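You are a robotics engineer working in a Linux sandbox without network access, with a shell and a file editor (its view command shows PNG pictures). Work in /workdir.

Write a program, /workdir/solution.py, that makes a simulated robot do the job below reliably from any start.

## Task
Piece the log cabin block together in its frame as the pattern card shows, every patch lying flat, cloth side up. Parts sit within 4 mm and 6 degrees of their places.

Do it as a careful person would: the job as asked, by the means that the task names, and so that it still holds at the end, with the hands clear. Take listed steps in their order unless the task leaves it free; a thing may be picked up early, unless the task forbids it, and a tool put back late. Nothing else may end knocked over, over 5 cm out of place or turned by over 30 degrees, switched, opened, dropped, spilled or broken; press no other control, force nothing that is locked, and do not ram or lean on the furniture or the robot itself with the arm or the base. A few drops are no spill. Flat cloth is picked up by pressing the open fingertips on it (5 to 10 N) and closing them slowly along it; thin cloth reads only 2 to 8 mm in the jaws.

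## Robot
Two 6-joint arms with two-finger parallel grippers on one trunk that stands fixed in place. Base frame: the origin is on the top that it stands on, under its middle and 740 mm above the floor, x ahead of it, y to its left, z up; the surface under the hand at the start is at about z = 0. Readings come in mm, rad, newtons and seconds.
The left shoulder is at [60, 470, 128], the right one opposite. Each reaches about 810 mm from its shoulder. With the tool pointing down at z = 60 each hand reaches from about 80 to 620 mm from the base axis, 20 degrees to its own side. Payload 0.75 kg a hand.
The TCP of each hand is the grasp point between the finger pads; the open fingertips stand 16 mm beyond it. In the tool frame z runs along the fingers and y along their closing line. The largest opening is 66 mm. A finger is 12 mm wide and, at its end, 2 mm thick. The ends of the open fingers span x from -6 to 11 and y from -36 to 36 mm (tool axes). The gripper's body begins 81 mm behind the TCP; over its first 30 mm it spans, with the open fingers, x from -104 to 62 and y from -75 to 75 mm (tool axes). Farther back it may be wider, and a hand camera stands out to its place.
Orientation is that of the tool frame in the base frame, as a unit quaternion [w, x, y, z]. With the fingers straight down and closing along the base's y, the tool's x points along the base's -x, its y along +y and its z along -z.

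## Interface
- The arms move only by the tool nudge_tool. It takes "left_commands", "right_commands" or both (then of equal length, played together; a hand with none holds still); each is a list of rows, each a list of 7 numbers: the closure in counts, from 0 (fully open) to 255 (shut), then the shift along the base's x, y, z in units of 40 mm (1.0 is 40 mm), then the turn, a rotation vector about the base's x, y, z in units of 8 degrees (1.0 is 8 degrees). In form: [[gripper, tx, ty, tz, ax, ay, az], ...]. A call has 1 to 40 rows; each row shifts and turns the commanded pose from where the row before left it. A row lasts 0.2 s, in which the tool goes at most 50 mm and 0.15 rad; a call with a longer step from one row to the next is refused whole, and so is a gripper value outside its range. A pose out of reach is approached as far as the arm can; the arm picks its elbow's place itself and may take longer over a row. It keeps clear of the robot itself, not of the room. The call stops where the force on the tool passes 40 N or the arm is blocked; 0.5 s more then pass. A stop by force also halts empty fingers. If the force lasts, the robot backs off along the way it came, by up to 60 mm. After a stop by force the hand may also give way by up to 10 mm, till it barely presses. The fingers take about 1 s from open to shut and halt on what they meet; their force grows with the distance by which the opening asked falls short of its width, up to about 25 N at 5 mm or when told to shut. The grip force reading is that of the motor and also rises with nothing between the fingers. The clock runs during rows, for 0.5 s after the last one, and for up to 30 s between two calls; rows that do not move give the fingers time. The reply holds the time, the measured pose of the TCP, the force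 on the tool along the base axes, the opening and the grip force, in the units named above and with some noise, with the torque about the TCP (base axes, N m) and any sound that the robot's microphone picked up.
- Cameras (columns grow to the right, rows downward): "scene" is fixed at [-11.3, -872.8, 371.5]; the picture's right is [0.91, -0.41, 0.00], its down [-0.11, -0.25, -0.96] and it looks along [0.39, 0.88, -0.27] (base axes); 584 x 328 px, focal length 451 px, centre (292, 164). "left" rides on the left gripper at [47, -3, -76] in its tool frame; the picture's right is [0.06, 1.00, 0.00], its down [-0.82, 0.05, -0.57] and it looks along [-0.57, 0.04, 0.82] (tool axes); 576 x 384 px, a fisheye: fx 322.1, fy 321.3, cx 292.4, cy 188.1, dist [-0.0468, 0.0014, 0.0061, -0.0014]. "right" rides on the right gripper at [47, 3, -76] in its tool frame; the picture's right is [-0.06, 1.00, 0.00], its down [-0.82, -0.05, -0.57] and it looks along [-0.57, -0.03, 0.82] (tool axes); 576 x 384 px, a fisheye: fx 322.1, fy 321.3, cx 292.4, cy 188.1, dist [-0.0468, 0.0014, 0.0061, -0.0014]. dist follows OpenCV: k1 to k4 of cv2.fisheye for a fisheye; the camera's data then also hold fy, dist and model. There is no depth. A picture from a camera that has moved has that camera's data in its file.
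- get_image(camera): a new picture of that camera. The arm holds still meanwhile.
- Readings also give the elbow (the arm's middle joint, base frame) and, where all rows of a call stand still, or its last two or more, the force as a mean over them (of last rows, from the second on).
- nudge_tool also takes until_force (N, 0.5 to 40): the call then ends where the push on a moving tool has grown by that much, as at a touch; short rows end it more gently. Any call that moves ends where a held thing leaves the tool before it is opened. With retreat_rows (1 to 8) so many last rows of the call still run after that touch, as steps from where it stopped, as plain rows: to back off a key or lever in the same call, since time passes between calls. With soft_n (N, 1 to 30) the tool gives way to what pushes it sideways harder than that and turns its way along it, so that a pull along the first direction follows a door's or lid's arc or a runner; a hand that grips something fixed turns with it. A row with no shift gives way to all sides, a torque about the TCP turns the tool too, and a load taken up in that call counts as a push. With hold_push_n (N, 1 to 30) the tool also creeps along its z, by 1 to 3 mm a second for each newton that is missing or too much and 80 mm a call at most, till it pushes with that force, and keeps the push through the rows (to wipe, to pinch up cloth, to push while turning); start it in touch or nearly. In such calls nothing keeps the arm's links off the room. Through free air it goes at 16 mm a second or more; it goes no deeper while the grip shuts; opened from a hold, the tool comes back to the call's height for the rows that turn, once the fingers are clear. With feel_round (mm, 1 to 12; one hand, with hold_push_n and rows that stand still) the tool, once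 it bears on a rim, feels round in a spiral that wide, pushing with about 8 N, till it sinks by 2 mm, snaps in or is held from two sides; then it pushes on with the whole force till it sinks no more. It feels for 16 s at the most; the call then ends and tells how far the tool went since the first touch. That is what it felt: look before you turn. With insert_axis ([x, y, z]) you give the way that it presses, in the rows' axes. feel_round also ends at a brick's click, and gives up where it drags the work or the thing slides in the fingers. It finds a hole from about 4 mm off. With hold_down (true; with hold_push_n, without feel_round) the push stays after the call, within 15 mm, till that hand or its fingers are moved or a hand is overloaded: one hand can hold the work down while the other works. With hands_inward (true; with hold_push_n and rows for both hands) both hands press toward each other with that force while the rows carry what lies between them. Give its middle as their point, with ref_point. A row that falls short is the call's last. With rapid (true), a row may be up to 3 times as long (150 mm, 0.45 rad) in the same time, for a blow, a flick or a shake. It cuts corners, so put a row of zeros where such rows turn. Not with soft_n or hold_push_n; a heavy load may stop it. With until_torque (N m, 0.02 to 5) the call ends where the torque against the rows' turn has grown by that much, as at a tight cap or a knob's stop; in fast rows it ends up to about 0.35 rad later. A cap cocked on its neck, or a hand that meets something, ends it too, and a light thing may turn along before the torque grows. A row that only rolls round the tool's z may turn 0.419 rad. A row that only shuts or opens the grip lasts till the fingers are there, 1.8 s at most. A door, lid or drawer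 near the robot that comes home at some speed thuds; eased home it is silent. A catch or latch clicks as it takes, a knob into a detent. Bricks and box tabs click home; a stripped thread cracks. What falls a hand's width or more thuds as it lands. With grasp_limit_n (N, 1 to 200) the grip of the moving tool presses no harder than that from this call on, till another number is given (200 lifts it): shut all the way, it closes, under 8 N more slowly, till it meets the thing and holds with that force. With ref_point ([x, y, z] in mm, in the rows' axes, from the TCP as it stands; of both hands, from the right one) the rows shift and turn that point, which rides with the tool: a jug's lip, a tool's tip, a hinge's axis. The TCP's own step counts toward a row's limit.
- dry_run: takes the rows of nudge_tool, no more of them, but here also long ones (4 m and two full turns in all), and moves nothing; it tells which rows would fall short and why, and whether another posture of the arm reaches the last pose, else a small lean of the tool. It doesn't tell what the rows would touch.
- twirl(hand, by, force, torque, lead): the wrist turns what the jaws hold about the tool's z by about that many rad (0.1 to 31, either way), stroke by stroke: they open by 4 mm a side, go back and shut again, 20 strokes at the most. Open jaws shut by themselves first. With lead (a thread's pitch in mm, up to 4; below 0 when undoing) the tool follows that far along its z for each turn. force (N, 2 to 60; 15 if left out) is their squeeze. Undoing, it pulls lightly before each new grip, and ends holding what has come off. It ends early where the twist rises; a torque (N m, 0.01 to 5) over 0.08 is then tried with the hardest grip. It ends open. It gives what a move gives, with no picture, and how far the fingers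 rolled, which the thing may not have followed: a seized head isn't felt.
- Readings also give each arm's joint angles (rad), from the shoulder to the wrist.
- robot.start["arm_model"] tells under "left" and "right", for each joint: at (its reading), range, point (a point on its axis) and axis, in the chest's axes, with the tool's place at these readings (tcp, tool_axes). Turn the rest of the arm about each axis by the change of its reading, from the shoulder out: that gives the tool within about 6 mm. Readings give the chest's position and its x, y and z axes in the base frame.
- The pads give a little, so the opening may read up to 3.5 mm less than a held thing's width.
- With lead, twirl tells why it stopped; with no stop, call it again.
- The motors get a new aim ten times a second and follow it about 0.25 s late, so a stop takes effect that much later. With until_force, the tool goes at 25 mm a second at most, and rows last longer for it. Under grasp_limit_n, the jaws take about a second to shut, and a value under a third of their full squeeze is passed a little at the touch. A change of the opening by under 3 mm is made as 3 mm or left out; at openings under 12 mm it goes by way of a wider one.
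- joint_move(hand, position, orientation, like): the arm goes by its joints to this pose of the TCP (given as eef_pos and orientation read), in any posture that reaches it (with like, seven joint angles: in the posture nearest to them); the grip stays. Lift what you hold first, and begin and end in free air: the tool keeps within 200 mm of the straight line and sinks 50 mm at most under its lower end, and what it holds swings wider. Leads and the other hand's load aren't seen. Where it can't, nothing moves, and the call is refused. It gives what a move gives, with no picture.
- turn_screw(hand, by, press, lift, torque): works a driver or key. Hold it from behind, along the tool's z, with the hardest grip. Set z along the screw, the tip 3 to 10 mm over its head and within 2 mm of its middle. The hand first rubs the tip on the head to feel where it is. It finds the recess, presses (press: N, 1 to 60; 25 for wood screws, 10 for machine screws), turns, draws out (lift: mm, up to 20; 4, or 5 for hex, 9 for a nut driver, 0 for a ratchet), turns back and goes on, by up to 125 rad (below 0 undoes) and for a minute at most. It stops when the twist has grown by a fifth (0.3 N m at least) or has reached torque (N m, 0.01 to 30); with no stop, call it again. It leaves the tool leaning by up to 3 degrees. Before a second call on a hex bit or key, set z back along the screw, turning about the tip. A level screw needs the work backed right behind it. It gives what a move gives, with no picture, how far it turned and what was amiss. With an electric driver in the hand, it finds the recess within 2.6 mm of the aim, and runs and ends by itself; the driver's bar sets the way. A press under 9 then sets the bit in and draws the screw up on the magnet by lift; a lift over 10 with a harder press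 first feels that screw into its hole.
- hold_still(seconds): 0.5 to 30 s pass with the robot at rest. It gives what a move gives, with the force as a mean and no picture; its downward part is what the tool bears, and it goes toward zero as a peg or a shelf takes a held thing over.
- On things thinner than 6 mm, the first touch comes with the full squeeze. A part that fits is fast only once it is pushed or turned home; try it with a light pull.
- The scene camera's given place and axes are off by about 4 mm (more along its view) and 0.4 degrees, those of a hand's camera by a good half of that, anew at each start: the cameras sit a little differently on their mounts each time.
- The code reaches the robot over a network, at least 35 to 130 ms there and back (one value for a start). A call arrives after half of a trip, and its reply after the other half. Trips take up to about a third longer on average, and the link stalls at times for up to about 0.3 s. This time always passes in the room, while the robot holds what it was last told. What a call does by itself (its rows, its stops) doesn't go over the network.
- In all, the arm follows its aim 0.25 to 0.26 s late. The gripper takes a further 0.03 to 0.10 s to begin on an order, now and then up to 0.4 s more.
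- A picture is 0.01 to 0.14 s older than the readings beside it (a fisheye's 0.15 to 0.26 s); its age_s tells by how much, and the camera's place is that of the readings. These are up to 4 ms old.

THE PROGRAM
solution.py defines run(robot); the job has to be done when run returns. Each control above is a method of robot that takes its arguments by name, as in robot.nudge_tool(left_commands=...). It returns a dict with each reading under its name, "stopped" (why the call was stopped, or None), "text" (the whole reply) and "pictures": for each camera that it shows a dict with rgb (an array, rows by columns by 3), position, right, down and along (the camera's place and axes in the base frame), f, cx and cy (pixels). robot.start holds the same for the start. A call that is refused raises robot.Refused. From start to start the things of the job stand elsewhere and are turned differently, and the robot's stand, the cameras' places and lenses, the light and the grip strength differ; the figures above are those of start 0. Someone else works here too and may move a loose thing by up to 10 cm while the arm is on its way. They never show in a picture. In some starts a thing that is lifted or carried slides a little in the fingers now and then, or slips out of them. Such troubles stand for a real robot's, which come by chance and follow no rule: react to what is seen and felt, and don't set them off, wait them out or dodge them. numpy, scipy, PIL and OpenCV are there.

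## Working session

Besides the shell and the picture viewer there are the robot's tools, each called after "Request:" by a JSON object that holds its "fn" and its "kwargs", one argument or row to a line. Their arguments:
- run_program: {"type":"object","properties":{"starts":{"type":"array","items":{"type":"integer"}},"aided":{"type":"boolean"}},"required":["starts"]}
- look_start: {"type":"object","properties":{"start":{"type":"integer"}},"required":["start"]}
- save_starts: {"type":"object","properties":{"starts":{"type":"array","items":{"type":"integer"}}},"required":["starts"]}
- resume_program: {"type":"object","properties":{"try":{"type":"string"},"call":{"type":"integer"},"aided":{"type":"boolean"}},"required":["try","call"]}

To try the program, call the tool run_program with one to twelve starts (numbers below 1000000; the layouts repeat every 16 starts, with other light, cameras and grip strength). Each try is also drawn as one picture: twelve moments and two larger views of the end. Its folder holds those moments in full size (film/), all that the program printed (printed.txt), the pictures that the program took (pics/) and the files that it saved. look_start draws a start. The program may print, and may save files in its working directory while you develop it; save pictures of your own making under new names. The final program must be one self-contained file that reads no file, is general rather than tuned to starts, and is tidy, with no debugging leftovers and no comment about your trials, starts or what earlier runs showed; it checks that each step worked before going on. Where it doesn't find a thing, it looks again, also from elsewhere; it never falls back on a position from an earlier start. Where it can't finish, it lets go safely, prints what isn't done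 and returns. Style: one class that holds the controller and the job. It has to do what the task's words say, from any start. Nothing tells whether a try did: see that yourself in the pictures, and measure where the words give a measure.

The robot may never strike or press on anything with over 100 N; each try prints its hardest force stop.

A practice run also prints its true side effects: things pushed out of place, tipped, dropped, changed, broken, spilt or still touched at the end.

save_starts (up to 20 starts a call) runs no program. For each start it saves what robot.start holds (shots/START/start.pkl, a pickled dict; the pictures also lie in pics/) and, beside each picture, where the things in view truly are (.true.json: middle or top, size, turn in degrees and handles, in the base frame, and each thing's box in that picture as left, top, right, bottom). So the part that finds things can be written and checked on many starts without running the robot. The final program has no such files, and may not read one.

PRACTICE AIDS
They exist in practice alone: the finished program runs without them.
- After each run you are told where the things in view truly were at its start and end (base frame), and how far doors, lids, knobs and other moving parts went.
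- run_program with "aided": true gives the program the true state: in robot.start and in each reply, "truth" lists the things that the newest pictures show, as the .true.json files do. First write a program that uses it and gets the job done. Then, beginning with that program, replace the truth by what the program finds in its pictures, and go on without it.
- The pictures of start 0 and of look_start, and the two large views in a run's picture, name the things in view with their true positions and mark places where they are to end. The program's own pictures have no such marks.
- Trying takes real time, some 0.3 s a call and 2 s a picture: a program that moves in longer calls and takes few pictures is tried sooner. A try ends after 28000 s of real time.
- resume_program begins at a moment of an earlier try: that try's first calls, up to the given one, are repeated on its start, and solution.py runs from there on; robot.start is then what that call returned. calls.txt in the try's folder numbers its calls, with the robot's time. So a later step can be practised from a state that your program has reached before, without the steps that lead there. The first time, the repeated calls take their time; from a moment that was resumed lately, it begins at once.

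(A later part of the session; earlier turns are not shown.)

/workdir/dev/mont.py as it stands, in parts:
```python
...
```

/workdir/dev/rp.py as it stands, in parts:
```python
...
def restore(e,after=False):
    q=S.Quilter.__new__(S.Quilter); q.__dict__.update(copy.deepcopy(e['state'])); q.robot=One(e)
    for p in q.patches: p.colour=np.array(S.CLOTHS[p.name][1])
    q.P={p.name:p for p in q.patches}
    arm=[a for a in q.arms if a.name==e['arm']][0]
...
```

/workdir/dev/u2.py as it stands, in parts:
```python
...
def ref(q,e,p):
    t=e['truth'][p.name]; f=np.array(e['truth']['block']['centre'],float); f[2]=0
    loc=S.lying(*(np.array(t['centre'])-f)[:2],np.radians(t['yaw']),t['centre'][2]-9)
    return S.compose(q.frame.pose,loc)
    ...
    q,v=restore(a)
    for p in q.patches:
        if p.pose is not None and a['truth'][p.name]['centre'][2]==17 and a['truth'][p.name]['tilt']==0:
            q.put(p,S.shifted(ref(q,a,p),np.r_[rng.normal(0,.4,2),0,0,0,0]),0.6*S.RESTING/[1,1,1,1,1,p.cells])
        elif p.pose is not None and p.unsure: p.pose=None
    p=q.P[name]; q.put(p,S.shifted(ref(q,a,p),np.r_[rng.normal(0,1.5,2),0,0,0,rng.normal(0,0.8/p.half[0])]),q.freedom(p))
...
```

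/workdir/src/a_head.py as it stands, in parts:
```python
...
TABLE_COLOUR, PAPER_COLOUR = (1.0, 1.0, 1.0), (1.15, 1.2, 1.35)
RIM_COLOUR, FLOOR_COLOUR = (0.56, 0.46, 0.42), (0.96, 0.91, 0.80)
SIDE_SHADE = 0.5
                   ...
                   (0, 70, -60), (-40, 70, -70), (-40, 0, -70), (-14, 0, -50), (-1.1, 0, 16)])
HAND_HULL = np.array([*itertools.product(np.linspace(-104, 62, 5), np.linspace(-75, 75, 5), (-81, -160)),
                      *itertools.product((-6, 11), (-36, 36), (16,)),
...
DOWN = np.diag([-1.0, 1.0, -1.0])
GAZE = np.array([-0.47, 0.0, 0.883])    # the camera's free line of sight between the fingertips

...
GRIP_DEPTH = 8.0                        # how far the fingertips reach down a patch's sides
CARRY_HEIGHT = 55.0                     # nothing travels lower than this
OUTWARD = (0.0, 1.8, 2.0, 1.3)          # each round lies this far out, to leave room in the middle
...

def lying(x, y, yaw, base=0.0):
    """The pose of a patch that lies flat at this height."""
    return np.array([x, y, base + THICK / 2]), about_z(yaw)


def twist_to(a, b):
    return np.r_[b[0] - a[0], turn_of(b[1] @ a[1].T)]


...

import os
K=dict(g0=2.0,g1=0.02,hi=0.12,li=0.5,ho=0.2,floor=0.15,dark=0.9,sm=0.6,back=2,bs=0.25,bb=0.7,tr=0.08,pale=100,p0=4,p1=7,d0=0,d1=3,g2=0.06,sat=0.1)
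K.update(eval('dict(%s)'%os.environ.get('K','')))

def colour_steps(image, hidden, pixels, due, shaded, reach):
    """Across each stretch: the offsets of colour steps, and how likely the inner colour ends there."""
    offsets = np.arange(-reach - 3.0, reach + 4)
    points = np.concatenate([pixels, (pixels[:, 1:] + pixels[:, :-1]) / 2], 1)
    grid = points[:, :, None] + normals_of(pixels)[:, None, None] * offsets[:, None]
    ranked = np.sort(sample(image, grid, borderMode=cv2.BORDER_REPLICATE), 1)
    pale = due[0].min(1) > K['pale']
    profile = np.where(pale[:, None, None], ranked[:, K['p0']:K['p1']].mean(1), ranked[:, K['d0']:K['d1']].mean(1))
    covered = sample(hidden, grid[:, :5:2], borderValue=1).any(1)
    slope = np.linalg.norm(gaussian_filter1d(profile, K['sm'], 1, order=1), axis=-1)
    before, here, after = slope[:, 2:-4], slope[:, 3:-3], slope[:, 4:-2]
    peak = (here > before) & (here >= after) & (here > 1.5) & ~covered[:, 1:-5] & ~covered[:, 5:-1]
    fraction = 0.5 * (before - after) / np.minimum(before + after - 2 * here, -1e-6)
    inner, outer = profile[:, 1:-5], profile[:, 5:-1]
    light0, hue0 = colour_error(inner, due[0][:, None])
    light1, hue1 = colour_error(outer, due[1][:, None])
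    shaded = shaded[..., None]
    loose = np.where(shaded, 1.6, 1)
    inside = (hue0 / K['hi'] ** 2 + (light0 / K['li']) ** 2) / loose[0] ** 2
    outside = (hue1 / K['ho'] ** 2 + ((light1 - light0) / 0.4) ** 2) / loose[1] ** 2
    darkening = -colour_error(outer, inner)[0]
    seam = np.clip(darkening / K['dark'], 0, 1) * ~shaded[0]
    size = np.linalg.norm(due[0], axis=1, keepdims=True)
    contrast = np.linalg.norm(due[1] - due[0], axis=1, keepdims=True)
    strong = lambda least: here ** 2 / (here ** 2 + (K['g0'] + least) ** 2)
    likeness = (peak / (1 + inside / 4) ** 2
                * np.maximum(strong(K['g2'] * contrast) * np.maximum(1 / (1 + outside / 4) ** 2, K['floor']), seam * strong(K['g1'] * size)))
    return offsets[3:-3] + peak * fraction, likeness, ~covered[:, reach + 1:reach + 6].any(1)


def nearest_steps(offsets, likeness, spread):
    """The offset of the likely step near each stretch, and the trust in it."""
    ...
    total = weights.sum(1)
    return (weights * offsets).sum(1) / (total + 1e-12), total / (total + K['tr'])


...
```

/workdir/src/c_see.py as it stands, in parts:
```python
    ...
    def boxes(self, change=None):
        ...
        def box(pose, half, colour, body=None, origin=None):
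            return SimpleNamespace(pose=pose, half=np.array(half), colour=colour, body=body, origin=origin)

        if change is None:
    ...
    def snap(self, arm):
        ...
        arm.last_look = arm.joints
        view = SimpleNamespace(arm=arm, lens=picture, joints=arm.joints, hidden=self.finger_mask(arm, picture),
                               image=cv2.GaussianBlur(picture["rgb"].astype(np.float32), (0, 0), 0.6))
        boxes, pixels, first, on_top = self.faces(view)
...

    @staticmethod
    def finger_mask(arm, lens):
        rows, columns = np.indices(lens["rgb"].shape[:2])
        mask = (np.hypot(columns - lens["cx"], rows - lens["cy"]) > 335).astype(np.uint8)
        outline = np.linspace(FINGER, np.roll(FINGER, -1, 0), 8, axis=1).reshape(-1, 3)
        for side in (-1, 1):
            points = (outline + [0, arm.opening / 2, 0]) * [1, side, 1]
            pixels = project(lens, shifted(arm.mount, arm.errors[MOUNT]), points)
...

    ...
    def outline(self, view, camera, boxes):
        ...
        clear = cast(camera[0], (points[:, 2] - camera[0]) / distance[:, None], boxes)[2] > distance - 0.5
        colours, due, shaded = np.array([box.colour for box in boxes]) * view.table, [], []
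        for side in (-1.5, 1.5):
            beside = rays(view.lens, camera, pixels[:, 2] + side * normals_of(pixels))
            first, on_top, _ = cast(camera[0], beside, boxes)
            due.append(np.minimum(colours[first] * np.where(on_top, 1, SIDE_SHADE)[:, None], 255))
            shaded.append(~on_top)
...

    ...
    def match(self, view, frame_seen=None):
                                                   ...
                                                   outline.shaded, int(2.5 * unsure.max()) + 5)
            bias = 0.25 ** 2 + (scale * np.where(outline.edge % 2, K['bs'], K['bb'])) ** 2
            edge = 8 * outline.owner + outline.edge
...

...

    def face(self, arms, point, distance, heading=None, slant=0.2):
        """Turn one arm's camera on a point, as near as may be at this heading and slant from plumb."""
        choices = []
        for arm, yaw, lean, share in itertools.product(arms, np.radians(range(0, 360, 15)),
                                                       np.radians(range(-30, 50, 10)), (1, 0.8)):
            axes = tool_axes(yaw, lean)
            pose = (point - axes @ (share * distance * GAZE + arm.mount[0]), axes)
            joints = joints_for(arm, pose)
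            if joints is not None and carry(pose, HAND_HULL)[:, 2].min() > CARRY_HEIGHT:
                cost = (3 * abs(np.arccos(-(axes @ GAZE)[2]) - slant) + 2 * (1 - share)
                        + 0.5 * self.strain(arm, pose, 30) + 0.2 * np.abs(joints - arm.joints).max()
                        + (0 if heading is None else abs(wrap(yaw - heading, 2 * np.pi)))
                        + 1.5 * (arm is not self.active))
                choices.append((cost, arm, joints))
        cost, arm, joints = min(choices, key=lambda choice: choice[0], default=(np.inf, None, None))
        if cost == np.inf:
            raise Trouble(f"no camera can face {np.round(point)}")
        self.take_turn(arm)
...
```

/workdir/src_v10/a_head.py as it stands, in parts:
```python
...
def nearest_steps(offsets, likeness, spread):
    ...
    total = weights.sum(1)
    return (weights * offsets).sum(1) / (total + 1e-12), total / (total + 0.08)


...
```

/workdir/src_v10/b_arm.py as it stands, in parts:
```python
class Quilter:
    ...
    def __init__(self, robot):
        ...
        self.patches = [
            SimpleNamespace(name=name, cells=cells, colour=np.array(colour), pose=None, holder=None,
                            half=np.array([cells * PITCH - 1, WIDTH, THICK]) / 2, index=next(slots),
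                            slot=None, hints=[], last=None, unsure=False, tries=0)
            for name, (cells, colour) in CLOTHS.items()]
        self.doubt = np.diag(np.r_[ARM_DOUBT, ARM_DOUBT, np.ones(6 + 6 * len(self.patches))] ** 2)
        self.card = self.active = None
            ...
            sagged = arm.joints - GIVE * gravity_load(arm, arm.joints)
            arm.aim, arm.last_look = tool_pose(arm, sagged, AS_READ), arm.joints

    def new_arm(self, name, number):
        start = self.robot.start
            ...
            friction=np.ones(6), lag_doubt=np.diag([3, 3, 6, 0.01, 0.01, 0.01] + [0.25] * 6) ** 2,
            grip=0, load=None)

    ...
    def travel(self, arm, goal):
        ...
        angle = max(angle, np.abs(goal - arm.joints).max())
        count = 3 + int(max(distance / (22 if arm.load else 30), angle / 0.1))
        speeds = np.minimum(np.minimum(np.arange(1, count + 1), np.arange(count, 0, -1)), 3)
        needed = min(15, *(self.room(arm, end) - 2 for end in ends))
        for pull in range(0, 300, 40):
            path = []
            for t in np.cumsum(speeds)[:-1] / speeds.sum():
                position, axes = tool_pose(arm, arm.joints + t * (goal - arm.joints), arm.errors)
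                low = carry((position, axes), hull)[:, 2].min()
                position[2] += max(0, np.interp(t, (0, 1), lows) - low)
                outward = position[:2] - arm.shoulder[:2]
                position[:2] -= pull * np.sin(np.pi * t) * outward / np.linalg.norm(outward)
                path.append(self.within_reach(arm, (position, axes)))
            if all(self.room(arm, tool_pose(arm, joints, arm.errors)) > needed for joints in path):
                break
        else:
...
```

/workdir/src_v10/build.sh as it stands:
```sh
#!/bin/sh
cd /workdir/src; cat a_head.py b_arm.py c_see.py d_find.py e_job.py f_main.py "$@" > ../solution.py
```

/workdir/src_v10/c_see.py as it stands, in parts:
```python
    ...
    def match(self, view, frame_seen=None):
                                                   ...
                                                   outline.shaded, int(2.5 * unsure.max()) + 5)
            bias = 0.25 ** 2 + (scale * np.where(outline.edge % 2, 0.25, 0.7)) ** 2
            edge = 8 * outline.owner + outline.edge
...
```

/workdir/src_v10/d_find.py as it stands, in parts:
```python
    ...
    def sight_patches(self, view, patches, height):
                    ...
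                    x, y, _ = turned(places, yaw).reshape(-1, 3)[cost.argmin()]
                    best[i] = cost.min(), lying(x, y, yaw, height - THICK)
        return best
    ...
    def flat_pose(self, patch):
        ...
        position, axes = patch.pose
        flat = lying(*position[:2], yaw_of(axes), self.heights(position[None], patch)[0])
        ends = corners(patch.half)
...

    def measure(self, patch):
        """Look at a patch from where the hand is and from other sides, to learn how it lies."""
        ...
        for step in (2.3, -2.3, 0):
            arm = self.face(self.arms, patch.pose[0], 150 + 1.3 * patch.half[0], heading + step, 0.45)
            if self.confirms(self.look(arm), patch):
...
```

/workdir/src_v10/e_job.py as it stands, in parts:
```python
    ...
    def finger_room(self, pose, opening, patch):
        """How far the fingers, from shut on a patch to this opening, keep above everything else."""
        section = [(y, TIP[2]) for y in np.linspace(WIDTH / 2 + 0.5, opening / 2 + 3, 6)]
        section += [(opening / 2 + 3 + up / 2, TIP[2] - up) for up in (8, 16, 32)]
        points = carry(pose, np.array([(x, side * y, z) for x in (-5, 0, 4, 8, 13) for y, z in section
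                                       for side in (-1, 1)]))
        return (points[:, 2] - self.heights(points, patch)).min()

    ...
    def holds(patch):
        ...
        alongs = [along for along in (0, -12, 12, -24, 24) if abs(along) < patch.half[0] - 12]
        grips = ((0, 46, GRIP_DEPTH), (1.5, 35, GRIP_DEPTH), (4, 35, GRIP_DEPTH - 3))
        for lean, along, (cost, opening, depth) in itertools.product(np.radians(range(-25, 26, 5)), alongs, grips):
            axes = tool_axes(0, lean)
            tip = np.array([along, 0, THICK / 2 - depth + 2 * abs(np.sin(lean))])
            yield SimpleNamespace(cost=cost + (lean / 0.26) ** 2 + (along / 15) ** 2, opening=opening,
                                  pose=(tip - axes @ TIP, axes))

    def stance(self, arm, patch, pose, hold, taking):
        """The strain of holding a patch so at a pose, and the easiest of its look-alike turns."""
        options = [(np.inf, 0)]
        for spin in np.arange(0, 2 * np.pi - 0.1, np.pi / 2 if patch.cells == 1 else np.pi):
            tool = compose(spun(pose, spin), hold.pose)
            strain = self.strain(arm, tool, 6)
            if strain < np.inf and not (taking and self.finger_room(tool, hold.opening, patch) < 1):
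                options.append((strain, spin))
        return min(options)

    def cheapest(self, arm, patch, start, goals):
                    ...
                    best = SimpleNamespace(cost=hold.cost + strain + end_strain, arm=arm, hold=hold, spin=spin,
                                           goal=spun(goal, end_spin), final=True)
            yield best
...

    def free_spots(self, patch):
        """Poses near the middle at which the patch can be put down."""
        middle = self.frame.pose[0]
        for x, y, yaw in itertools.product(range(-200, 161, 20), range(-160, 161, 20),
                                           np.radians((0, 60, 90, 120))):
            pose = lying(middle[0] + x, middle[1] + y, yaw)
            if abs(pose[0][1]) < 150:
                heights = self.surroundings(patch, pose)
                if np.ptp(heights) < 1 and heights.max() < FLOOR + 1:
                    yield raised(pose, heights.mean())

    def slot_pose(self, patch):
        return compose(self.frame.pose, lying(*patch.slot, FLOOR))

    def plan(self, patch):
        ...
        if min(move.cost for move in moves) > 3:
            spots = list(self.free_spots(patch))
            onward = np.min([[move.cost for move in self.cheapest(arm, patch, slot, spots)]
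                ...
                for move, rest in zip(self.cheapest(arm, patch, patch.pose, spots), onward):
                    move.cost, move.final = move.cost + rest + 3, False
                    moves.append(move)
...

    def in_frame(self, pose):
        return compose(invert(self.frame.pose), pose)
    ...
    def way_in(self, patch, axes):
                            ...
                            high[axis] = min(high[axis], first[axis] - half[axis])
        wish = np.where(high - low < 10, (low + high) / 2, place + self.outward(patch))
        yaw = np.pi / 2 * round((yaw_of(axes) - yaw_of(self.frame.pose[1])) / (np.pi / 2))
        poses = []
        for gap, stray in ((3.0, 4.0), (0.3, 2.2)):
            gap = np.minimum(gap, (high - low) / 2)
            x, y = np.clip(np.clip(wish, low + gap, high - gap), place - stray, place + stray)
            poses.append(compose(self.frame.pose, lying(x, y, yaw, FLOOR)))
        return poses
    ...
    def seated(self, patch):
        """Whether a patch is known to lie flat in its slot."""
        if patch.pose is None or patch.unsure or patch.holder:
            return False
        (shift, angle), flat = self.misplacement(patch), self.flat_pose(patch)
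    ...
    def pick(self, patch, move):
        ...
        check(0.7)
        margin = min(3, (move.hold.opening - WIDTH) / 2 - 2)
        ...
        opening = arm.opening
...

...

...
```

```bash
cd /workdir; sed -n '/WATCH/,$p' runs/011_start4/say.txt | grep -v END | cut -c1-150 | grep -v 'lift [432][258] \|lift 35' | awk '/glide/{g=$NF; f=$(NF-2) $(NF-1) $NF; next} {print $0, f; f=""}'; ls runs/011_start4/pics | grep scene.png
```

```text
[39 #22] WATCH orange est [ 329.8 -433.3   64.9] yaw 54.8 tilt 0.6 held [ 4.2 -0.1 15.6] | true [331.0, -436.0, 64.0] 55.0 tilt 0 err [-1.2  2.7  0.9] 
[39 #22] ROLL -1 45 [ 0.73 -0.03  2.65 -1.31  0.8   0.87] 
[50 #29]  lift 17 got 17.3 hull low 7.3 [0.3,-0.8,1.0]
[51 #30]  lift 12 got 11.5 hull low 1.6 [0.8,0.3,1.6]
[52 #31]  lift 8 got 7.6 hull low -2.3 [-0.3,0.3,0.8]
[53 #32]  lift 4 got 4.1 hull low -5.9 [0.5,0.6,0.3]
[54 #33]  lift 1 got 0.2 hull low -9.8 [0.5,1.2,0.5]
[55 #34]  lift -2 got -0.7 hull low -10.7 [-1.4,-0.5,7.6]
[55 #35] ROLLED orange est [ 331.  -431.    15.4] yaw 54.6 tilt 45.6 held [ 4.2 -0.1 15.6] | true [333.0, -435.0, 15.0] 54.0 tilt 46 err [-2.   4.   0 
[57 #36] ROLL -1 55 [ 0.85  0.1   2.68 -1.46  0.96  1.15] 
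[65 #43]  lift 17 got 16.9 hull low 3.5 [-1.0,0.6,1.0]
[66 #44]  lift 12 got 11.6 hull low -1.7 [-0.3,0.5,0.7]
[67 #45]  lift 8 got 7.8 hull low -5.7 [0.3,0.3,-0.5]
[68 #46]  lift 4 got 4.4 hull low -9.2 [-0.1,1.3,0.4]
[69 #47]  lift 1 got 0.8 hull low -12.8 [0.8,0.6,1.1]
[70 #48]  lift -2 got -0.9 hull low -14.6 [-2.8,0.6,8.7]
[70 #49] ROLLED orange est [ 330.9 -429.5   15.4] yaw 55.0 tilt 55.4 held [ 4.2 -0.1 15.6] | true [333.0, -433.0, 15.0] 54.0 tilt 55 err [-2.1  3.5  0 
[72 #50] ROLL -1 62 [ 0.92  0.21  2.69 -1.52  1.08  1.32] 
[80 #57]  lift 17 got 17.3 hull low 1.4 [0.1,0.9,1.0]
[81 #58]  lift 12 got 11.7 hull low -4.0 [-0.7,0.2,1.2]
[82 #59]  lift 8 got 8.6 hull low -7.3 [0.7,0.2,0.2]
[83 #60]  lift 4 got 8.6 hull low -7.4 [-8.5,-2.1,30.4]
STOP stopped in row 2 (right hand): the force on the tool passed its limit at 45 N (the readings are from after the stop); the commanded pose is now t 
PRINT Traceback (most recent call last): 
  File "solution.py", line 1594, in run 
    ~~~~~~~^^^^^^^^^^^^^^^^^^^^^^^^^^^^^^^^^^^^^^^^^^^^^^^^^^ learn=lift>40)
    ~~~~~~~~~~~~~^^^^^^^^^^^^^^^^^^ super().glide(arm,pose,learn)
    self.follow(arm, np.linspace(arm.joints, goal, count + 1)[1:], learn) 530,inglide
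    ~~~~~~~~~~~^^^^^^^^^^^^^^^^^^^^^^^^^^^^^^^^^^^^^^^^^^^^^^^^^^^^^^^^^^ 
  File "solution.py", line 468, in follow 
    self.play(arm, rows) 
    ~~~~~~~~~^^^^^^^^^^^ 
  File "solution.py", line 445, in play 
    raise Trouble(f"the {arm.name} arm {reply['stopped']}") 
<run_path>.Trouble: the right arm stopped in row 2 (right hand): the force on the tool passed its limit at 45 N (the readings are from after the stop) 
 
000_scene.png
043_scene.png
059_scene.png
```

```bash
cd /workdir; python3 - <<'EOF'
import cv2,glob,numpy as np
fs=['runs/011_start4/pics/059_scene.png',sorted(glob.glob('runs/011_start4/film/*'))[-1]]
print(sorted(glob.glob('runs/011_start4/film/*')))
im=cv2.imread(fs[0]); im=(255*(im/255)**0.6).astype(np.uint8)
cv2.imwrite('pics/a.png',cv2.resize(im[100:,100:500],None,fx=3.5,fy=3.5,interpolation=cv2.INTER_CUBIC))
EOF
```

```text
['runs/011_start4/film/00_0s.png', 'runs/011_start4/film/01_7s.png', 'runs/011_start4/film/02_20s.png', 'runs/011_start4/film/03_27s.png', 'runs/011_start4/film/04_33s.png', 'runs/011_start4/film/05_45s.png', 'runs/011_start4/film/06_50s.png', 'runs/011_start4/film/07_61s.png', 'runs/011_start4/film/08_67s.png', 'runs/011_start4/film/09_70s.png', 'runs/011_start4/film/10_81s.png', 'runs/011_start4/film/11_85s.png']
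```

View /workdir/pics/a.png

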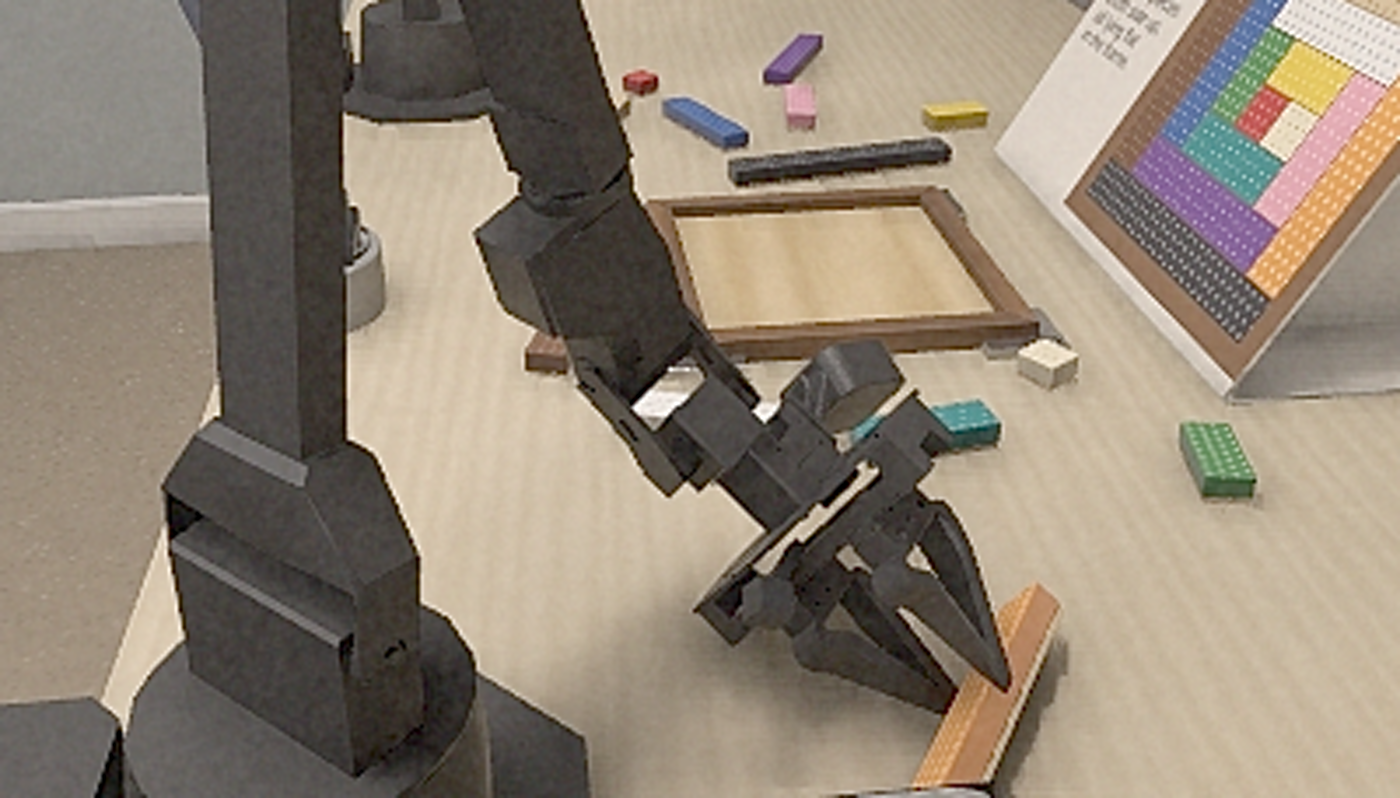

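```bash
cd /workdir/src; python3 - <<'EOF'
def sub(fn, pairs):
    s=open(fn).read()
    for a,b in pairs:
        assert s.count(a)==1,(fn,a,s.count(a))
        s=s.replace(a,b)
    open(fn,'w').write(s)

s=open('a_head.py').read()
a=s.index('import os\nK='); b=s.index('def nearest_steps')
s=s[:a]+'''def colour_steps(image, hidden, pixels, due, shaded, reach):
    """Across each stretch: the offsets of colour steps, and how likely the inner colour ends there."""
    offsets = np.arange(-reach - 3.0, reach + 4)
    points = np.concatenate([pixels, (pixels[:, 1:] + pixels[:, :-1]) / 2], 1)
    grid = points[:, :, None] + normals_of(pixels)[:, None, None] * offsets[:, None]
    covered = sample(hidden, grid[:, :5:2], borderValue=1).any(1)
    # Dark cloth has a pale print and pale cloth a dark one; these ranks leave the print out.
    ranked = np.sort(sample(image, grid, borderMode=cv2.BORDER_REPLICATE), 1)
    profile = np.where(due[0].min(1)[:, None, None] > 100, ranked[:, 4:7].mean(1), ranked[:, :3].mean(1))
    slope = np.linalg.norm(gaussian_filter1d(profile, 0.6, 1, order=1), axis=-1)
    before, here, after = slope[:, 2:-4], slope[:, 3:-3], slope[:, 4:-2]
    peak = (here > before) & (here >= after) & (here > 1.5) & ~covered[:, 1:-5] & ~covered[:, 5:-1]
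    fraction = 0.5 * (before - after) / np.minimum(before + after - 2 * here, -1e-6)

    def strength(share, colours):
        return here ** 2 / (here ** 2 + (2 + share * np.linalg.norm(colours, axis=1, keepdims=True)) ** 2)

    inner, outer, slack = profile[:, 1:-5], profile[:, 5:-1], np.where(shaded, 1.6, 1)[..., None]
    light0, hue0 = colour_error(inner, due[0][:, None])
    light1, hue1 = colour_error(outer, due[1][:, None])
    inside = (1 + (hue0 / 0.24 ** 2 + light0 ** 2) / slack[0] ** 2) ** -2
    outside = (1 + (hue1 / 0.4 ** 2 + ((light1 - light0) / 0.8) ** 2) / slack[1] ** 2) ** -2
    seam = np.clip(colour_error(inner, outer)[0] / 0.9, 0, 1) * ~shaded[0, :, None]
    likeness = peak * inside * np.maximum(strength(0.06, due[1] - due[0]) * np.maximum(outside, 0.15),
                                          strength(0.02, due[0]) * seam)
    return offsets[3:-3] + peak * fraction, likeness, ~covered[:, reach + 1:reach + 6].any(1)


'''+s[b:]
open('a_head.py','w').write(s)
sub('a_head.py',[
("total / (total + K['tr'])","total / (total + 0.08)"),
("RIM_COLOUR, FLOOR_COLOUR = (0.56, 0.46, 0.42), (0.96, 0.91, 0.80)","RIM_COLOUR, FLOOR_COLOUR, WOOD_COLOUR = (0.56, 0.46, 0.42), (0.96, 0.91, 0.80), (1.05, 0.98, 0.85)"),
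("np.linspace(-75, 75, 5), (-81, -160))","np.linspace(-80, 80, 5), (-81, -160))"),
("GAZE = np.array([-0.47, 0.0, 0.883])    # the camera's free line of sight between the fingertips",
 "GAZES = np.array([(-0.47, 0, 0.883), (-0.26, 0, 0.966)])  # lines of sight between and before the fingertips"),
("CARRY_HEIGHT = 55.0 ","ROLL = np.radians(50)                   # how far the hand tilts a patch to roll it over\nCARRY_HEIGHT = 55.0 "),
('''def lying(x, y, yaw, base=0.0):
    """The pose of a patch that lies flat at this height."""
    return np.array([x, y, base + THICK / 2]), about_z(yaw)
''','''def lying(patch, x, y, yaw, base=0.0):
    """The pose of a patch that lies flat at this height."""
    return np.array([x, y, base + patch.half[2]]), about_z(yaw)


def shape(patch, up):
    """The box that a patch is with its "cloth", a "side" or its "wood" backing up."""
    section = (THICK, WIDTH) if up == "side" else (WIDTH, THICK)
    return dict(up=up, half=np.array([patch.cells * PITCH - 1, *section]) / 2,
                colour=np.array(WOOD_COLOUR) if up == "wood" else patch.cloth)
'''),
('''            SimpleNamespace(name=name, cells=cells, colour=np.array(colour), pose=None, holder=None,
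''','') if False else ("def twist_to(a, b):","def twist_to(a, b):"),
])
sub('b_arm.py',[
('''            SimpleNamespace(name=name, cells=cells, colour=np.array(colour), pose=None, holder=None,
                            half=np.array([cells * PITCH - 1, WIDTH, THICK]) / 2, index=next(slots),
                            slot=None, hints=[], last=None, unsure=False, tries=0)
            for name, (cells, colour) in CLOTHS.items()]
''','''            SimpleNamespace(name=name, cells=cells, cloth=np.array(colour), pose=None, holder=None,
                            index=next(slots), slot=None, hints=[], last=None, unsure=False, tries=0)
            for name, (cells, colour) in CLOTHS.items()]
        for patch in self.patches:
            vars(patch).update(shape(patch, "cloth"))
'''),
('''        count = 3 + int(max(distance / (22 if arm.load else 30), angle / 0.1))
        speeds = np.minimum(np.minimum(np.arange(1, count + 1), np.arange(count, 0, -1)), 3)
        needed = min(15, *(self.room(arm, end) - 2 for end in ends))
        for pull in range(0, 300, 40):
            path = []
            for t in np.cumsum(speeds)[:-1] / speeds.sum():
                position, axes = tool_pose(arm, arm.joints + t * (goal - arm.joints), arm.errors)
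                low = carry((position, axes), hull)[:, 2].min()
                position[2] += max(0, np.interp(t, (0, 1), lows) - low)
                outward = position[:2] - arm.shoulder[:2]
                position[:2] -= pull * np.sin(np.pi * t) * outward / np.linalg.norm(outward)
                path.append(self.within_reach(arm, (position, axes)))
''','''        needed = min(15, *(self.room(arm, end) - 2 for end in ends))
        for detour, bearing in [(0, 0), *itertools.product(range(30, 300, 30), np.radians((180, 90, -90, 0)))]:
            count = 3 + int(max((distance + 2 * detour) / (22 if arm.load else 30), angle / 0.1))
            speeds = np.minimum(np.minimum(np.arange(1, count + 1), np.arange(count, 0, -1)), 3)
            path = []
            for t in np.cumsum(speeds)[:-1] / speeds.sum():
                position, axes = tool_pose(arm, arm.joints + t * (goal - arm.joints), arm.errors)
                low = carry((position, axes), hull)[:, 2].min()
                position[2] += max(0, np.interp(t, (0, 1), lows) - low)
                aside = about_z(bearing + np.arctan2(*(position - arm.shoulder)[1::-1]))[:, 0]
                path.append(self.within_reach(arm, (position + detour * np.sin(np.pi * t) * aside, axes)))
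'''),
])
sub('c_see.py',[
("np.where(outline.edge % 2, K['bs'], K['bb'])","np.where(outline.edge % 2, 0.25, 0.7)"),
('''            return SimpleNamespace(pose=pose, half=np.array(half), colour=colour, body=body, origin=origin)
''','''            return SimpleNamespace(pose=pose, half=np.array(half), colour=colour, body=body, origin=origin,
                                   side=SIDE_SHADE * np.array(getattr(body, "cloth", colour)))
'''),
('''        colours, due, shaded = np.array([box.colour for box in boxes]) * view.table, [], []
''','''        colours, due, shaded = np.array([(box.side, box.colour) for box in boxes]) * view.table, [], []
'''),
("np.minimum(colours[first] * np.where(on_top, 1, SIDE_SHADE)[:, None], 255)","np.minimum(colours[first, on_top.astype(int)], 255)"),
('''    def face(self, arms, point, distance, heading=None, slant=0.2):
        """Turn one arm's camera on a point, as near as may be at this heading and slant from plumb."""
        choices = []
        for arm, yaw, lean, share in itertools.product(arms, np.radians(range(0, 360, 15)),
                                                       np.radians(range(-30, 50, 10)), (1, 0.8)):
            axes = tool_axes(yaw, lean)
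            pose = (point - axes @ (share * distance * GAZE + arm.mount[0]), axes)
            joints = joints_for(arm, pose)
            if joints is not None and carry(pose, HAND_HULL)[:, 2].min() > CARRY_HEIGHT:
                cost = (3 * abs(np.arccos(-(axes @ GAZE)[2]) - slant) + 2 * (1 - share)
                        + 0.5 * self.strain(arm, pose, 30) + 0.2 * np.abs(joints - arm.joints).max()
                        + (0 if heading is None else abs(wrap(yaw - heading, 2 * np.pi)))
                        + 1.5 * (arm is not self.active))
                choices.append((cost, arm, joints))
''','''    def face(self, arms, points, distance, heading=None, slant=0.2):
        """Turn one arm's camera on some points, as near as may be at this heading and slant from plumb."""
        points, choices = np.atleast_2d(points), []
        for arm, yaw, lean, share, gaze in itertools.product(
                arms, np.radians(range(0, 360, 15)), np.radians(range(-30, 50, 10)), (1, 0.8), GAZES[:len(points)]):
            axes = tool_axes(yaw, lean)
            pose = (points.mean(0) - axes @ (share * distance * gaze + arm.mount[0]), axes)
            joints = joints_for(arm, pose)
            if joints is not None and carry(pose, HAND_HULL)[:, 2].min() > CARRY_HEIGHT:
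                pixels = project(arm.lens, compose(pose, arm.mount), points)
                cost = (3 * abs(np.arccos(-(axes @ gaze)[2]) - slant) + 2 * (1 - share)
                        + 0.5 * self.strain(arm, pose, 30) + 0.2 * np.abs(joints - arm.joints).max()
                        + (0 if heading is None else abs(wrap(yaw - heading, 2 * np.pi)))
                        + 1.5 * (arm is not self.active) + 5 * sample(arm.blind, pixels, borderValue=1).mean())
                choices.append((cost, arm, joints))
'''),
("no camera can face {np.round(point)}","no camera can face {points.mean(0).round()}"),
('''        view = SimpleNamespace(arm=arm, lens=picture, joints=arm.joints, hidden=self.finger_mask(arm, picture),
''','''        view = SimpleNamespace(arm=arm, lens=picture, joints=arm.joints, hidden=self.finger_mask(arm, arm.opening),
'''),
('''    def finger_mask(arm, lens):
        rows, columns = np.indices(lens["rgb"].shape[:2])
''','''    def finger_mask(arm, opening):
        lens = arm.lens
        rows, columns = np.indices(lens["rgb"].shape[:2])
'''),
("points = (outline + [0, arm.opening / 2, 0]) * [1, side, 1]","points = (outline + [0, opening / 2, 0]) * [1, side, 1]"),
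])
sub('b_arm.py',[
("            arm.aim, arm.last_look = tool_pose(arm, sagged, AS_READ), arm.joints\n","            arm.aim, arm.last_look = tool_pose(arm, sagged, AS_READ), arm.joints\n            arm.blind = self.finger_mask(arm, FULL_OPENING)\n"),
("            grip=0, load=None)","            lens=start[\"pictures\"][name], grip=0, load=None)"),
])
sub('d_find.py',[
("best[i] = cost.min(), lying(x, y, yaw, height - THICK)","best[i] = cost.min(), lying(patch, x, y, yaw, height - 2 * patch.half[2])"),
("flat = lying(*position[:2]","flat = lying(patch, *position[:2]"),
("arm = self.face(self.arms, patch.pose[0], 150 + 1.3 * patch.half[0], heading + step, 0.45)","arm = self.face(self.arms, self.rim_of(patch), 150 + 1.3 * patch.half[0], heading + step, 0.45)"),
('''    def measure(self, patch):''','''    @staticmethod
    def rim_of(patch):
        """Points round a patch's top, with a margin."""
        rim = np.array(list(itertools.product(np.linspace(-1, 1, 5), (-1, 1), (1,))))
        return carry(patch.pose, rim * (patch.half + [6, 6, 0]))

    def measure(self, patch):'''),
])
sub('e_job.py',[
('''        section = [(y, TIP[2]) for y in np.linspace(WIDTH / 2 + 0.5, opening / 2 + 3, 6)]
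        section += [(opening / 2 + 3 + up / 2, TIP[2] - up) for up in (8, 16, 32)]
        points = carry(pose, np.array([(x, side * y, z) for x in (-5, 0, 4, 8, 13) for y, z in section
                                       for side in (-1, 1)]))
''','''        section = [(y, TIP[2]) for y in np.linspace(patch.half[1] + 0.5, opening / 2 + 3, 6)]
        section += [(opening / 2 + 3 + up / 2, TIP[2] - up) for up in (8, 16, 32)]
        points = [(x, y, z) for x in (-5, 0, 4, 8, 13) for y, z in section]
        points += [(x, y, z) for x in range(-104, 65, 21) for y, z in ((opening / 2 + 32, -56), (80, -81))]
        points = carry(pose, np.vstack([points, np.multiply(points, (1, -1, 1))]))
'''),
('"""How far the fingers, from shut on a patch to this opening, keep above everything else."""','"""How far the hand, from shut on a patch to this opening, keeps above everything else."""'),
('''        grips = ((0, 46, GRIP_DEPTH), (1.5, 35, GRIP_DEPTH), (4, 35, GRIP_DEPTH - 3))
        for lean, along, (cost, opening, depth) in''','''        grips = ((0, 19, GRIP_DEPTH), (1.5, 8, GRIP_DEPTH), (4, 8, GRIP_DEPTH - 3))
        for lean, along, (cost, play, depth) in'''),
("tip = np.array([along, 0, THICK / 2 - depth + 2 * abs(np.sin(lean))])","tip = np.array([along, 0, patch.half[2] - depth + 2 * abs(np.sin(lean))])"),
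("(along / 15) ** 2, opening=opening,\n                                  pose=(tip - axes @ TIP, axes))","(along / 15) ** 2,\n                                  opening=2 * patch.half[1] + play, pose=(tip - axes @ TIP, axes))"),
('''    def stance(self, arm, patch, pose, hold, taking):
        """The strain of holding a patch so at a pose, and the easiest of its look-alike turns."""
        options = [(np.inf, 0)]
        for spin in np.arange(0, 2 * np.pi - 0.1, np.pi / 2 if patch.cells == 1 else np.pi):
            tool = compose(spun(pose, spin), hold.pose)
            strain = self.strain(arm, tool, 6)
            if strain < np.inf and not (taking and self.finger_room(tool, hold.opening, patch) < 1):
                options.append((strain, spin))
        return min(options)
''','''    def effort(self, arm, patch, pose, hold, opening=None):
        """The strain of holding a patch so at a pose; with an opening, the fingers need room for it."""
        tool = compose(pose, hold.pose)
        strain = self.strain(arm, tool, 6)
        return np.inf if strain < np.inf and opening and self.finger_room(tool, opening, patch) < 1 else strain

    def stance(self, arm, patch, pose, hold, taking):
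        """The least effort among a patch's look-alike turns at a pose, and that turn."""
        spins = np.arange(0, 2 * np.pi - 0.1, np.pi / 2 if patch.half[0] == patch.half[1] else np.pi)
        return min((self.effort(arm, patch, spun(pose, spin), hold, taking and hold.opening), spin) for spin in spins)
'''),
("goal=spun(goal, end_spin), final=True)","goal=spun(goal, end_spin), finish=self.lay)"),
('''    def free_spots(self, patch):
        """Poses near the middle at which the patch can be put down."""
        middle = self.frame.pose[0]
        for x, y, yaw in itertools.product(range(-200, 161, 20), range(-160, 161, 20),
                                           np.radians((0, 60, 90, 120))):
            pose = lying(middle[0] + x, middle[1] + y, yaw)
            if abs(pose[0][1]) < 150:
                heights = self.surroundings(patch, pose)
                if np.ptp(heights) < 1 and heights.max() < FLOOR + 1:
                    yield raised(pose, heights.mean())

    def slot_pose(self, patch):
        return compose(self.frame.pose, lying(*patch.slot, FLOOR))
''','''    def free_spots(self, patch, xs, ys, yaws):
        """The poses among these at which the patch can be put down, on the table or the frame's floor."""
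        for x, y, yaw in itertools.product(xs, ys, np.radians(yaws)):
            pose = lying(patch, x, y, yaw)
            heights = self.surroundings(patch, pose)
            if np.ptp(heights) < 1 and heights.max() < FLOOR + 1:
                yield raised(pose, heights.mean())

    def shared_spots(self, patch):
        """Free spots between the two arms."""
        xs = self.frame.pose[0][0] + np.arange(-200, 161, 20)
        return list(self.free_spots(patch, xs, range(-140, 141, 20), (0, 60, 90, 120)))

    def slot_pose(self, patch):
        return compose(self.frame.pose, lying(patch, *patch.slot, FLOOR))
'''),
("spots = list(self.free_spots(patch))","spots = self.shared_spots(patch)"),
("move.cost, move.final = move.cost + rest + 3, False","move.cost, move.finish = move.cost + rest + 3, self.set_down"),
('''    def in_frame(self, pose):''','''    def plan_roll(self, patch):
        """The move that stands a patch on an edge, its side at +y turning to the top; or None."""
        tilt = turn([ROLL, 0, 0])
        edge = (np.array([0, 0, np.abs(tilt[2]) @ patch.half - patch.half[2]]), tilt)
        best = SimpleNamespace(cost=np.inf)
        for arm in self.arms:
            ys = arm.shoulder[1] * np.linspace(0.4, 1.2, 7)
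            goals = [compose(spot, edge) for spot in self.free_spots(patch, range(250, 501, 50), ys, range(0, 360, 30))]
            for spin in (0, np.pi):
                take, hold = min(((hold.cost + self.effort(arm, patch, spun(patch.pose, spin), hold, hold.opening), hold)
                                  for hold in self.holds(patch)), key=lambda take: take[0])
                for goal in goals:
                    cost = take + np.linalg.norm(goal[0] - patch.pose[0]) / 300
                    if cost < best.cost:
                        cost += self.effort(arm, patch, spun(goal, spin), hold, 2 * patch.half[1] + 2)
                    if cost < best.cost:
                        best = SimpleNamespace(cost=cost, arm=arm, hold=hold, spin=spin, goal=spun(goal, spin),
                                               finish=self.roll_over)
        return best if best.cost < np.inf else None

    def in_frame(self, pose):'''),
('''        wish = np.where(high - low < 10, (low + high) / 2, place + self.outward(patch))
''','''        home = place + self.outward(patch)
'''),
('''        for gap, stray in ((3.0, 4.0), (0.3, 2.2)):
''','''        for gap, stray in ((4.0, 4.0), (0.5, 2.2)):
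'''),
("np.clip(np.clip(wish, low + gap","np.clip(np.clip(home, low + gap"),
("poses.append(compose(self.frame.pose, lying(x, y, yaw, FLOOR)))","poses.append(compose(self.frame.pose, lying(patch, x, y, yaw, FLOOR)))"),
("if patch.pose is None or patch.unsure or patch.holder:\n","if patch.pose is None or patch.unsure or patch.holder or patch.up != \"cloth\":\n"),
("margin = min(3, (move.hold.opening - WIDTH) / 2 - 2)","margin = min(3, move.hold.opening / 2 - patch.half[1] - 2)"),
('''        if abs(opening - WIDTH + 1.5) > 4:
            self.set_opening(arm, move.hold.opening)
            raise Trouble(f"the fingers closed to {opening} mm on the {patch.name} patch")
''','''        if abs(opening - 2 * patch.half[1] + 1.5) > 4:
            self.set_opening(arm, max(opening + 6, move.hold.opening))
            self.lose(patch, f"measures {opening} mm between the fingers")
'''),
('''        self.travel(patch.holder, self.within_reach(patch.holder, self.holding(
            patch, pose, CARRY_HEIGHT + THICK / 2 - pose[0][2])))
''','''        lift = CARRY_HEIGHT - carry(pose, corners(patch.half))[:, 2].min()
        self.travel(patch.holder, self.within_reach(patch.holder, self.holding(patch, pose, lift)))
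'''),
("self.put(patch, lying(*position[:2], yaw_of(axes), self.heights(position[None], patch)[0]), RESTING)\n        self.set_opening(arm, WIDTH + 7)",
 "self.put(patch, lying(patch, *position[:2], yaw_of(axes), self.heights(position[None], patch)[0]), RESTING)\n        self.set_opening(arm, 2 * patch.half[1] + 7)"),
('''    def lay(self, patch, goal):''','''    def roll_over(self, patch, pose):
        """Stand the held patch on its edge; as the hand draws back, the upper finger pushes it over."""
        arm = patch.holder
        self.bring_over(patch, pose)
        self.watch(patch, 2.0)
        self.settle(arm, self.holding(patch, pose, 8), 3, 2, tries=3)
        self.settle(arm, self.holding(patch, pose, 0), 3, 0.8, tries=3)
        touching, back = self.holding(patch, pose, 0), pose[1][:, 2] * [1, 1, 0] / np.sin(ROLL)
        patch.last, patch.pose, patch.holder, arm.load = pose[0] + 8 * back, None, None, None
        self.set_opening(arm, 2 * patch.half[1] + 5)
        for step in (10, 22, 35):
            self.glide(arm, (touching[0] + step * back, touching[1]), learn=False)
        self.rise(arm)

    def lay(self, patch, goal):'''),
])
sub('f_main.py',[
("for spot in self.free_spots(patch)]","for spot in self.shared_spots(patch)]"),
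("spot = lying(*position[:2]","spot = lying(patch, *position[:2]"),
("(self.lay if move.final else self.set_down)(patch, move.goal)","move.finish(patch, move.goal)"),
])
sub('x_dev1.py',[("'final', move.final,","move.finish.__name__,"),
("state = copy.deepcopy({k: v for k, v in self.__dict__.items() if k in ('arms', 'frame', 'patches', 'doubt', 'card', 'active')})",
 "state = copy.deepcopy({k: v for k, v in self.__dict__.items() if k in ('arms', 'frame', 'patches', 'doubt', 'card', 'active')}, {id(x): None for a in self.arms for x in (a.lens, a.blind)})"),
])
EOF
cat > x_run3.py <<'EOF'


def run(robot):
    q = Dev(robot)
    try:
        left, right = q.arms
        q.read_card(left, q.calibrate(left))
        q.calibrate(right)
        q.find(q.patches)
        P = {p.name: p for p in q.patches}
        names = [['beige', 'red', 'black', 'white'], ['cream', 'brown', 'yellow', 'teal'], ['beige', 'cream', 'blue', 'pink']][int(abs(q.robot.truth['red']['centre'][0])) % 3]
        for name in names:
          with reported():
            p = P[name]
            for up in ('side', 'wood', 'side', 'cloth'):
                t = time.process_time()
                move = q.plan_roll(p)
                q.say('====', name, 'to', up, move and (move.arm.name, move.cost, move.goal[0].round(), np.degrees(yaw_of(move.goal[1])).round()), time.process_time() - t)
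                q.pick(p, move)
                q.roll_over(p, move.goal)
                last = p.last
                for h in (None, 2.1):
                    q.look(q.face(q.arms, np.r_[last[:2], THICK], 300, h))
                t = q.robot.truth[name]
                q.say('ROLLED', name, up, t, last.round(1))
                up = {0: 'cloth', 1: 'side', 2: 'wood'}[round(t['tilt'] / 90)]
                vars(p).update(shape(p, up))
                off = np.array(q.robot.truth['block']['centre'][:2]) - q.frame.pose[0][:2]
                yaw = yaw_of(spun(move.goal, -move.spin)[1])
                q.put(p, lying(p, *(np.array(t['centre'][:2]) - off), yaw), q.freedom(p))
                p.unsure = True
                q.measure(p)
                if up == 'side':
                    for s in (1, -1):
                        q.look(q.face(q.arms, q.rim_of(p), 170, yaw + s * np.pi / 2, 0.8))
                        q.compare('SIDE', p)
    except Exception:
        print(traceback.format_exc())
    finally:
        q.save()
EOF
python3 - <<'EOF'
s=open('/workdir/dev/rp.py').read()
s=s.replace("    for p in q.patches: p.colour=np.array(S.CLOTHS[p.name][1])\n","""    for p in q.patches:
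        p.cloth=np.array(S.CLOTHS[p.name][1]); vars(p).update(S.shape(p,getattr(p,'up','cloth')))
    for a in q.arms: a.lens=dict(e['picture'],rgb=np.zeros((384,576,3))); a.blind=None
""")
open('/workdir/dev/rp.py','w').write(s)
s=open('/workdir/dev/u2.py').read()
s=s.replace("S.lying(*","S.lying(p,*")
open('/workdir/dev/u2.py','w').write(s)
EOF
./build.sh x_dev1.py x_run3.py; cd ../dev; OMP_NUM_THREADS=1 python3 u2.py; python3 -m pyflakes ../solution.py 2>&1 | head
```

```text
n 140 bad 7 unconf 0 rms xy [0.65 0.8 ] dz med/90/max [0.8 2.3 9.8] others med/99/max [0.51 1.34 1.78] 36s
python3.13: No module named pyflakes
```

```bash
cd /workdir/dev; cat > u5.py <<'EOF'
from rp import *
import time
e=entry('10.4',48); q,v=restore(e)
for a in q.arms: a.blind=q.finger_mask(a,65.9)
for name in ['beige','red','black','white','green','brown']:
    for up in ('cloth','side'):
        p=q.P[name]; vars(p).update(S.shape(p,up)); p.pose=S.lying(p,*p.pose[0][:2],S.yaw_of(p.pose[1]))
        t=time.time(); m=q.plan_roll(p); print(name,up,p.pose[0].round(),m and (m.arm.name,round(m.cost,2),m.goal[0].round(),np.degrees(S.yaw_of(m.goal[1])).round(),S.joints_for(m.arm,S.compose(m.goal,m.hold.pose))),round(time.time()-t,1))
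q.take_turn=lambda a:None; q.follow=lambda a,path,learn=True: setattr(a,'joints',path[-1])
t=time.time(); q.face(q.arms,q.rim_of(q.P['black']),270,1.5,0.45); print(time.time()-t)
e=entry('10.7',84); q,v=restore(e); q.take_turn=lambda a:None; q.follow=lambda a,path,learn=True: (setattr(a,'joints',path[-1]),print(len(path)))
for a in q.arms: a.blind=q.finger_mask(a,65.9)
t=time.time(); q.face(q.arms,q.P['brown'].pose[0],258,S.heading_of(q.tool(q.active))+2.3,0.45); print(time.time()-t)
EOF
OMP_NUM_THREADS=1 python3 u5.py
```

```text
Traceback (most recent call last):
  File "/workdir/dev/u5.py", line 3, in <module>
    e=entry('10.4',48); q,v=restore(e)
  File "/workdir/dev/rp.py", line 13, in entry
    def entry(run,n): return [e for e in load(run) if e['n']==n][0]
                             ~~~~~~~~~~~~~~~~~~~~~~~~~~~~~~~~~~~^^^
IndexError: list index out of range
```

```bash
cd /workdir/dev; sed -i "s/if e\['n'\]==n\]\[0\]/if e['n']>=n][0]/" rp.py; OMP_NUM_THREADS=1 python3 u5.py
```

```text
beige cloth [203. 303.   9.] ('left', np.float64(0.22), array([250., 313.,  16.]), np.float64(-60.0), array([ 1.35,  0.14,  2.48, -0.92,  1.13,  1.05])) 0.6
beige side [203. 303.  14.] ('left', np.float64(0.22), array([250., 313.,  16.]), np.float64(-90.0), array([ 1.41, -0.06,  2.78, -1.34,  0.9 ,  1.05])) 0.6
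red cloth [266. 437.   9.] ('left', np.float64(0.11), array([250., 439.,  16.]), np.float64(90.0), array([0.07, 0.38, 2.05, 0.09, 1.59, 1.65])) 0.4
red side [266. 437.  14.] ('left', np.float64(0.1), array([250., 439.,  16.]), np.float64(30.0), array([ 0.55,  0.31,  2.16, -0.34,  1.49,  1.31])) 0.4
black cloth [415. 204.   9.] ('left', np.float64(0.29), array([450., 251.,  16.]), np.float64(180.0), array([ 0.77,  0.89,  1.06, -0.57,  1.84, -2.29])) 0.7
black side [415. 204.  14.] ('left', np.float64(0.13), array([400., 188.,  16.]), np.float64(-0.0), array([ 0.31,  0.39,  2.03,  1.28,  0.89, -0.59])) 0.7
white cloth [ 246. -188.    9.] ('right', np.float64(0.26), array([ 250., -251.,   16.]), np.float64(90.0), array([ 1.49,  0.1 ,  2.57, -1.32,  0.92,  1.  ])) 0.6
white side [ 246. -188.   14.] ('right', np.float64(0.06), array([ 250., -188.,   16.]), np.float64(30.0), array([ 1.34,  0.58,  1.68, -0.6 ,  1.58,  1.04])) 0.6
green cloth [ 518. -261.    9.] ('right', np.float64(0.31), array([ 500., -251.,   16.]), np.float64(-150.0), array([0.14, 0.75, 1.36, 0.8 , 1.42, 2.52])) 0.5
green side [ 518. -261.   14.] ('right', np.float64(0.31), array([ 500., -251.,   16.]), np.float64(-150.0), array([0.13, 0.75, 1.35, 0.8 , 1.43, 2.52])) 0.5
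brown cloth [179. -32.   9.] ('right', np.float64(1.04), array([ 300., -313.,   16.]), np.float64(-30.0), array([ 0.07, -0.06,  2.8 ,  1.75,  0.7 , -1.02])) 0.8
brown side [179. -32.  14.] ('right', np.float64(0.79), array([ 250., -251.,   16.]), np.float64(-30.0), array([ 0.59, -0.16,  2.9 ,  2.37,  0.53, -1.2 ])) 0.8
0.14349150657653809
24
0.11493563652038574
```

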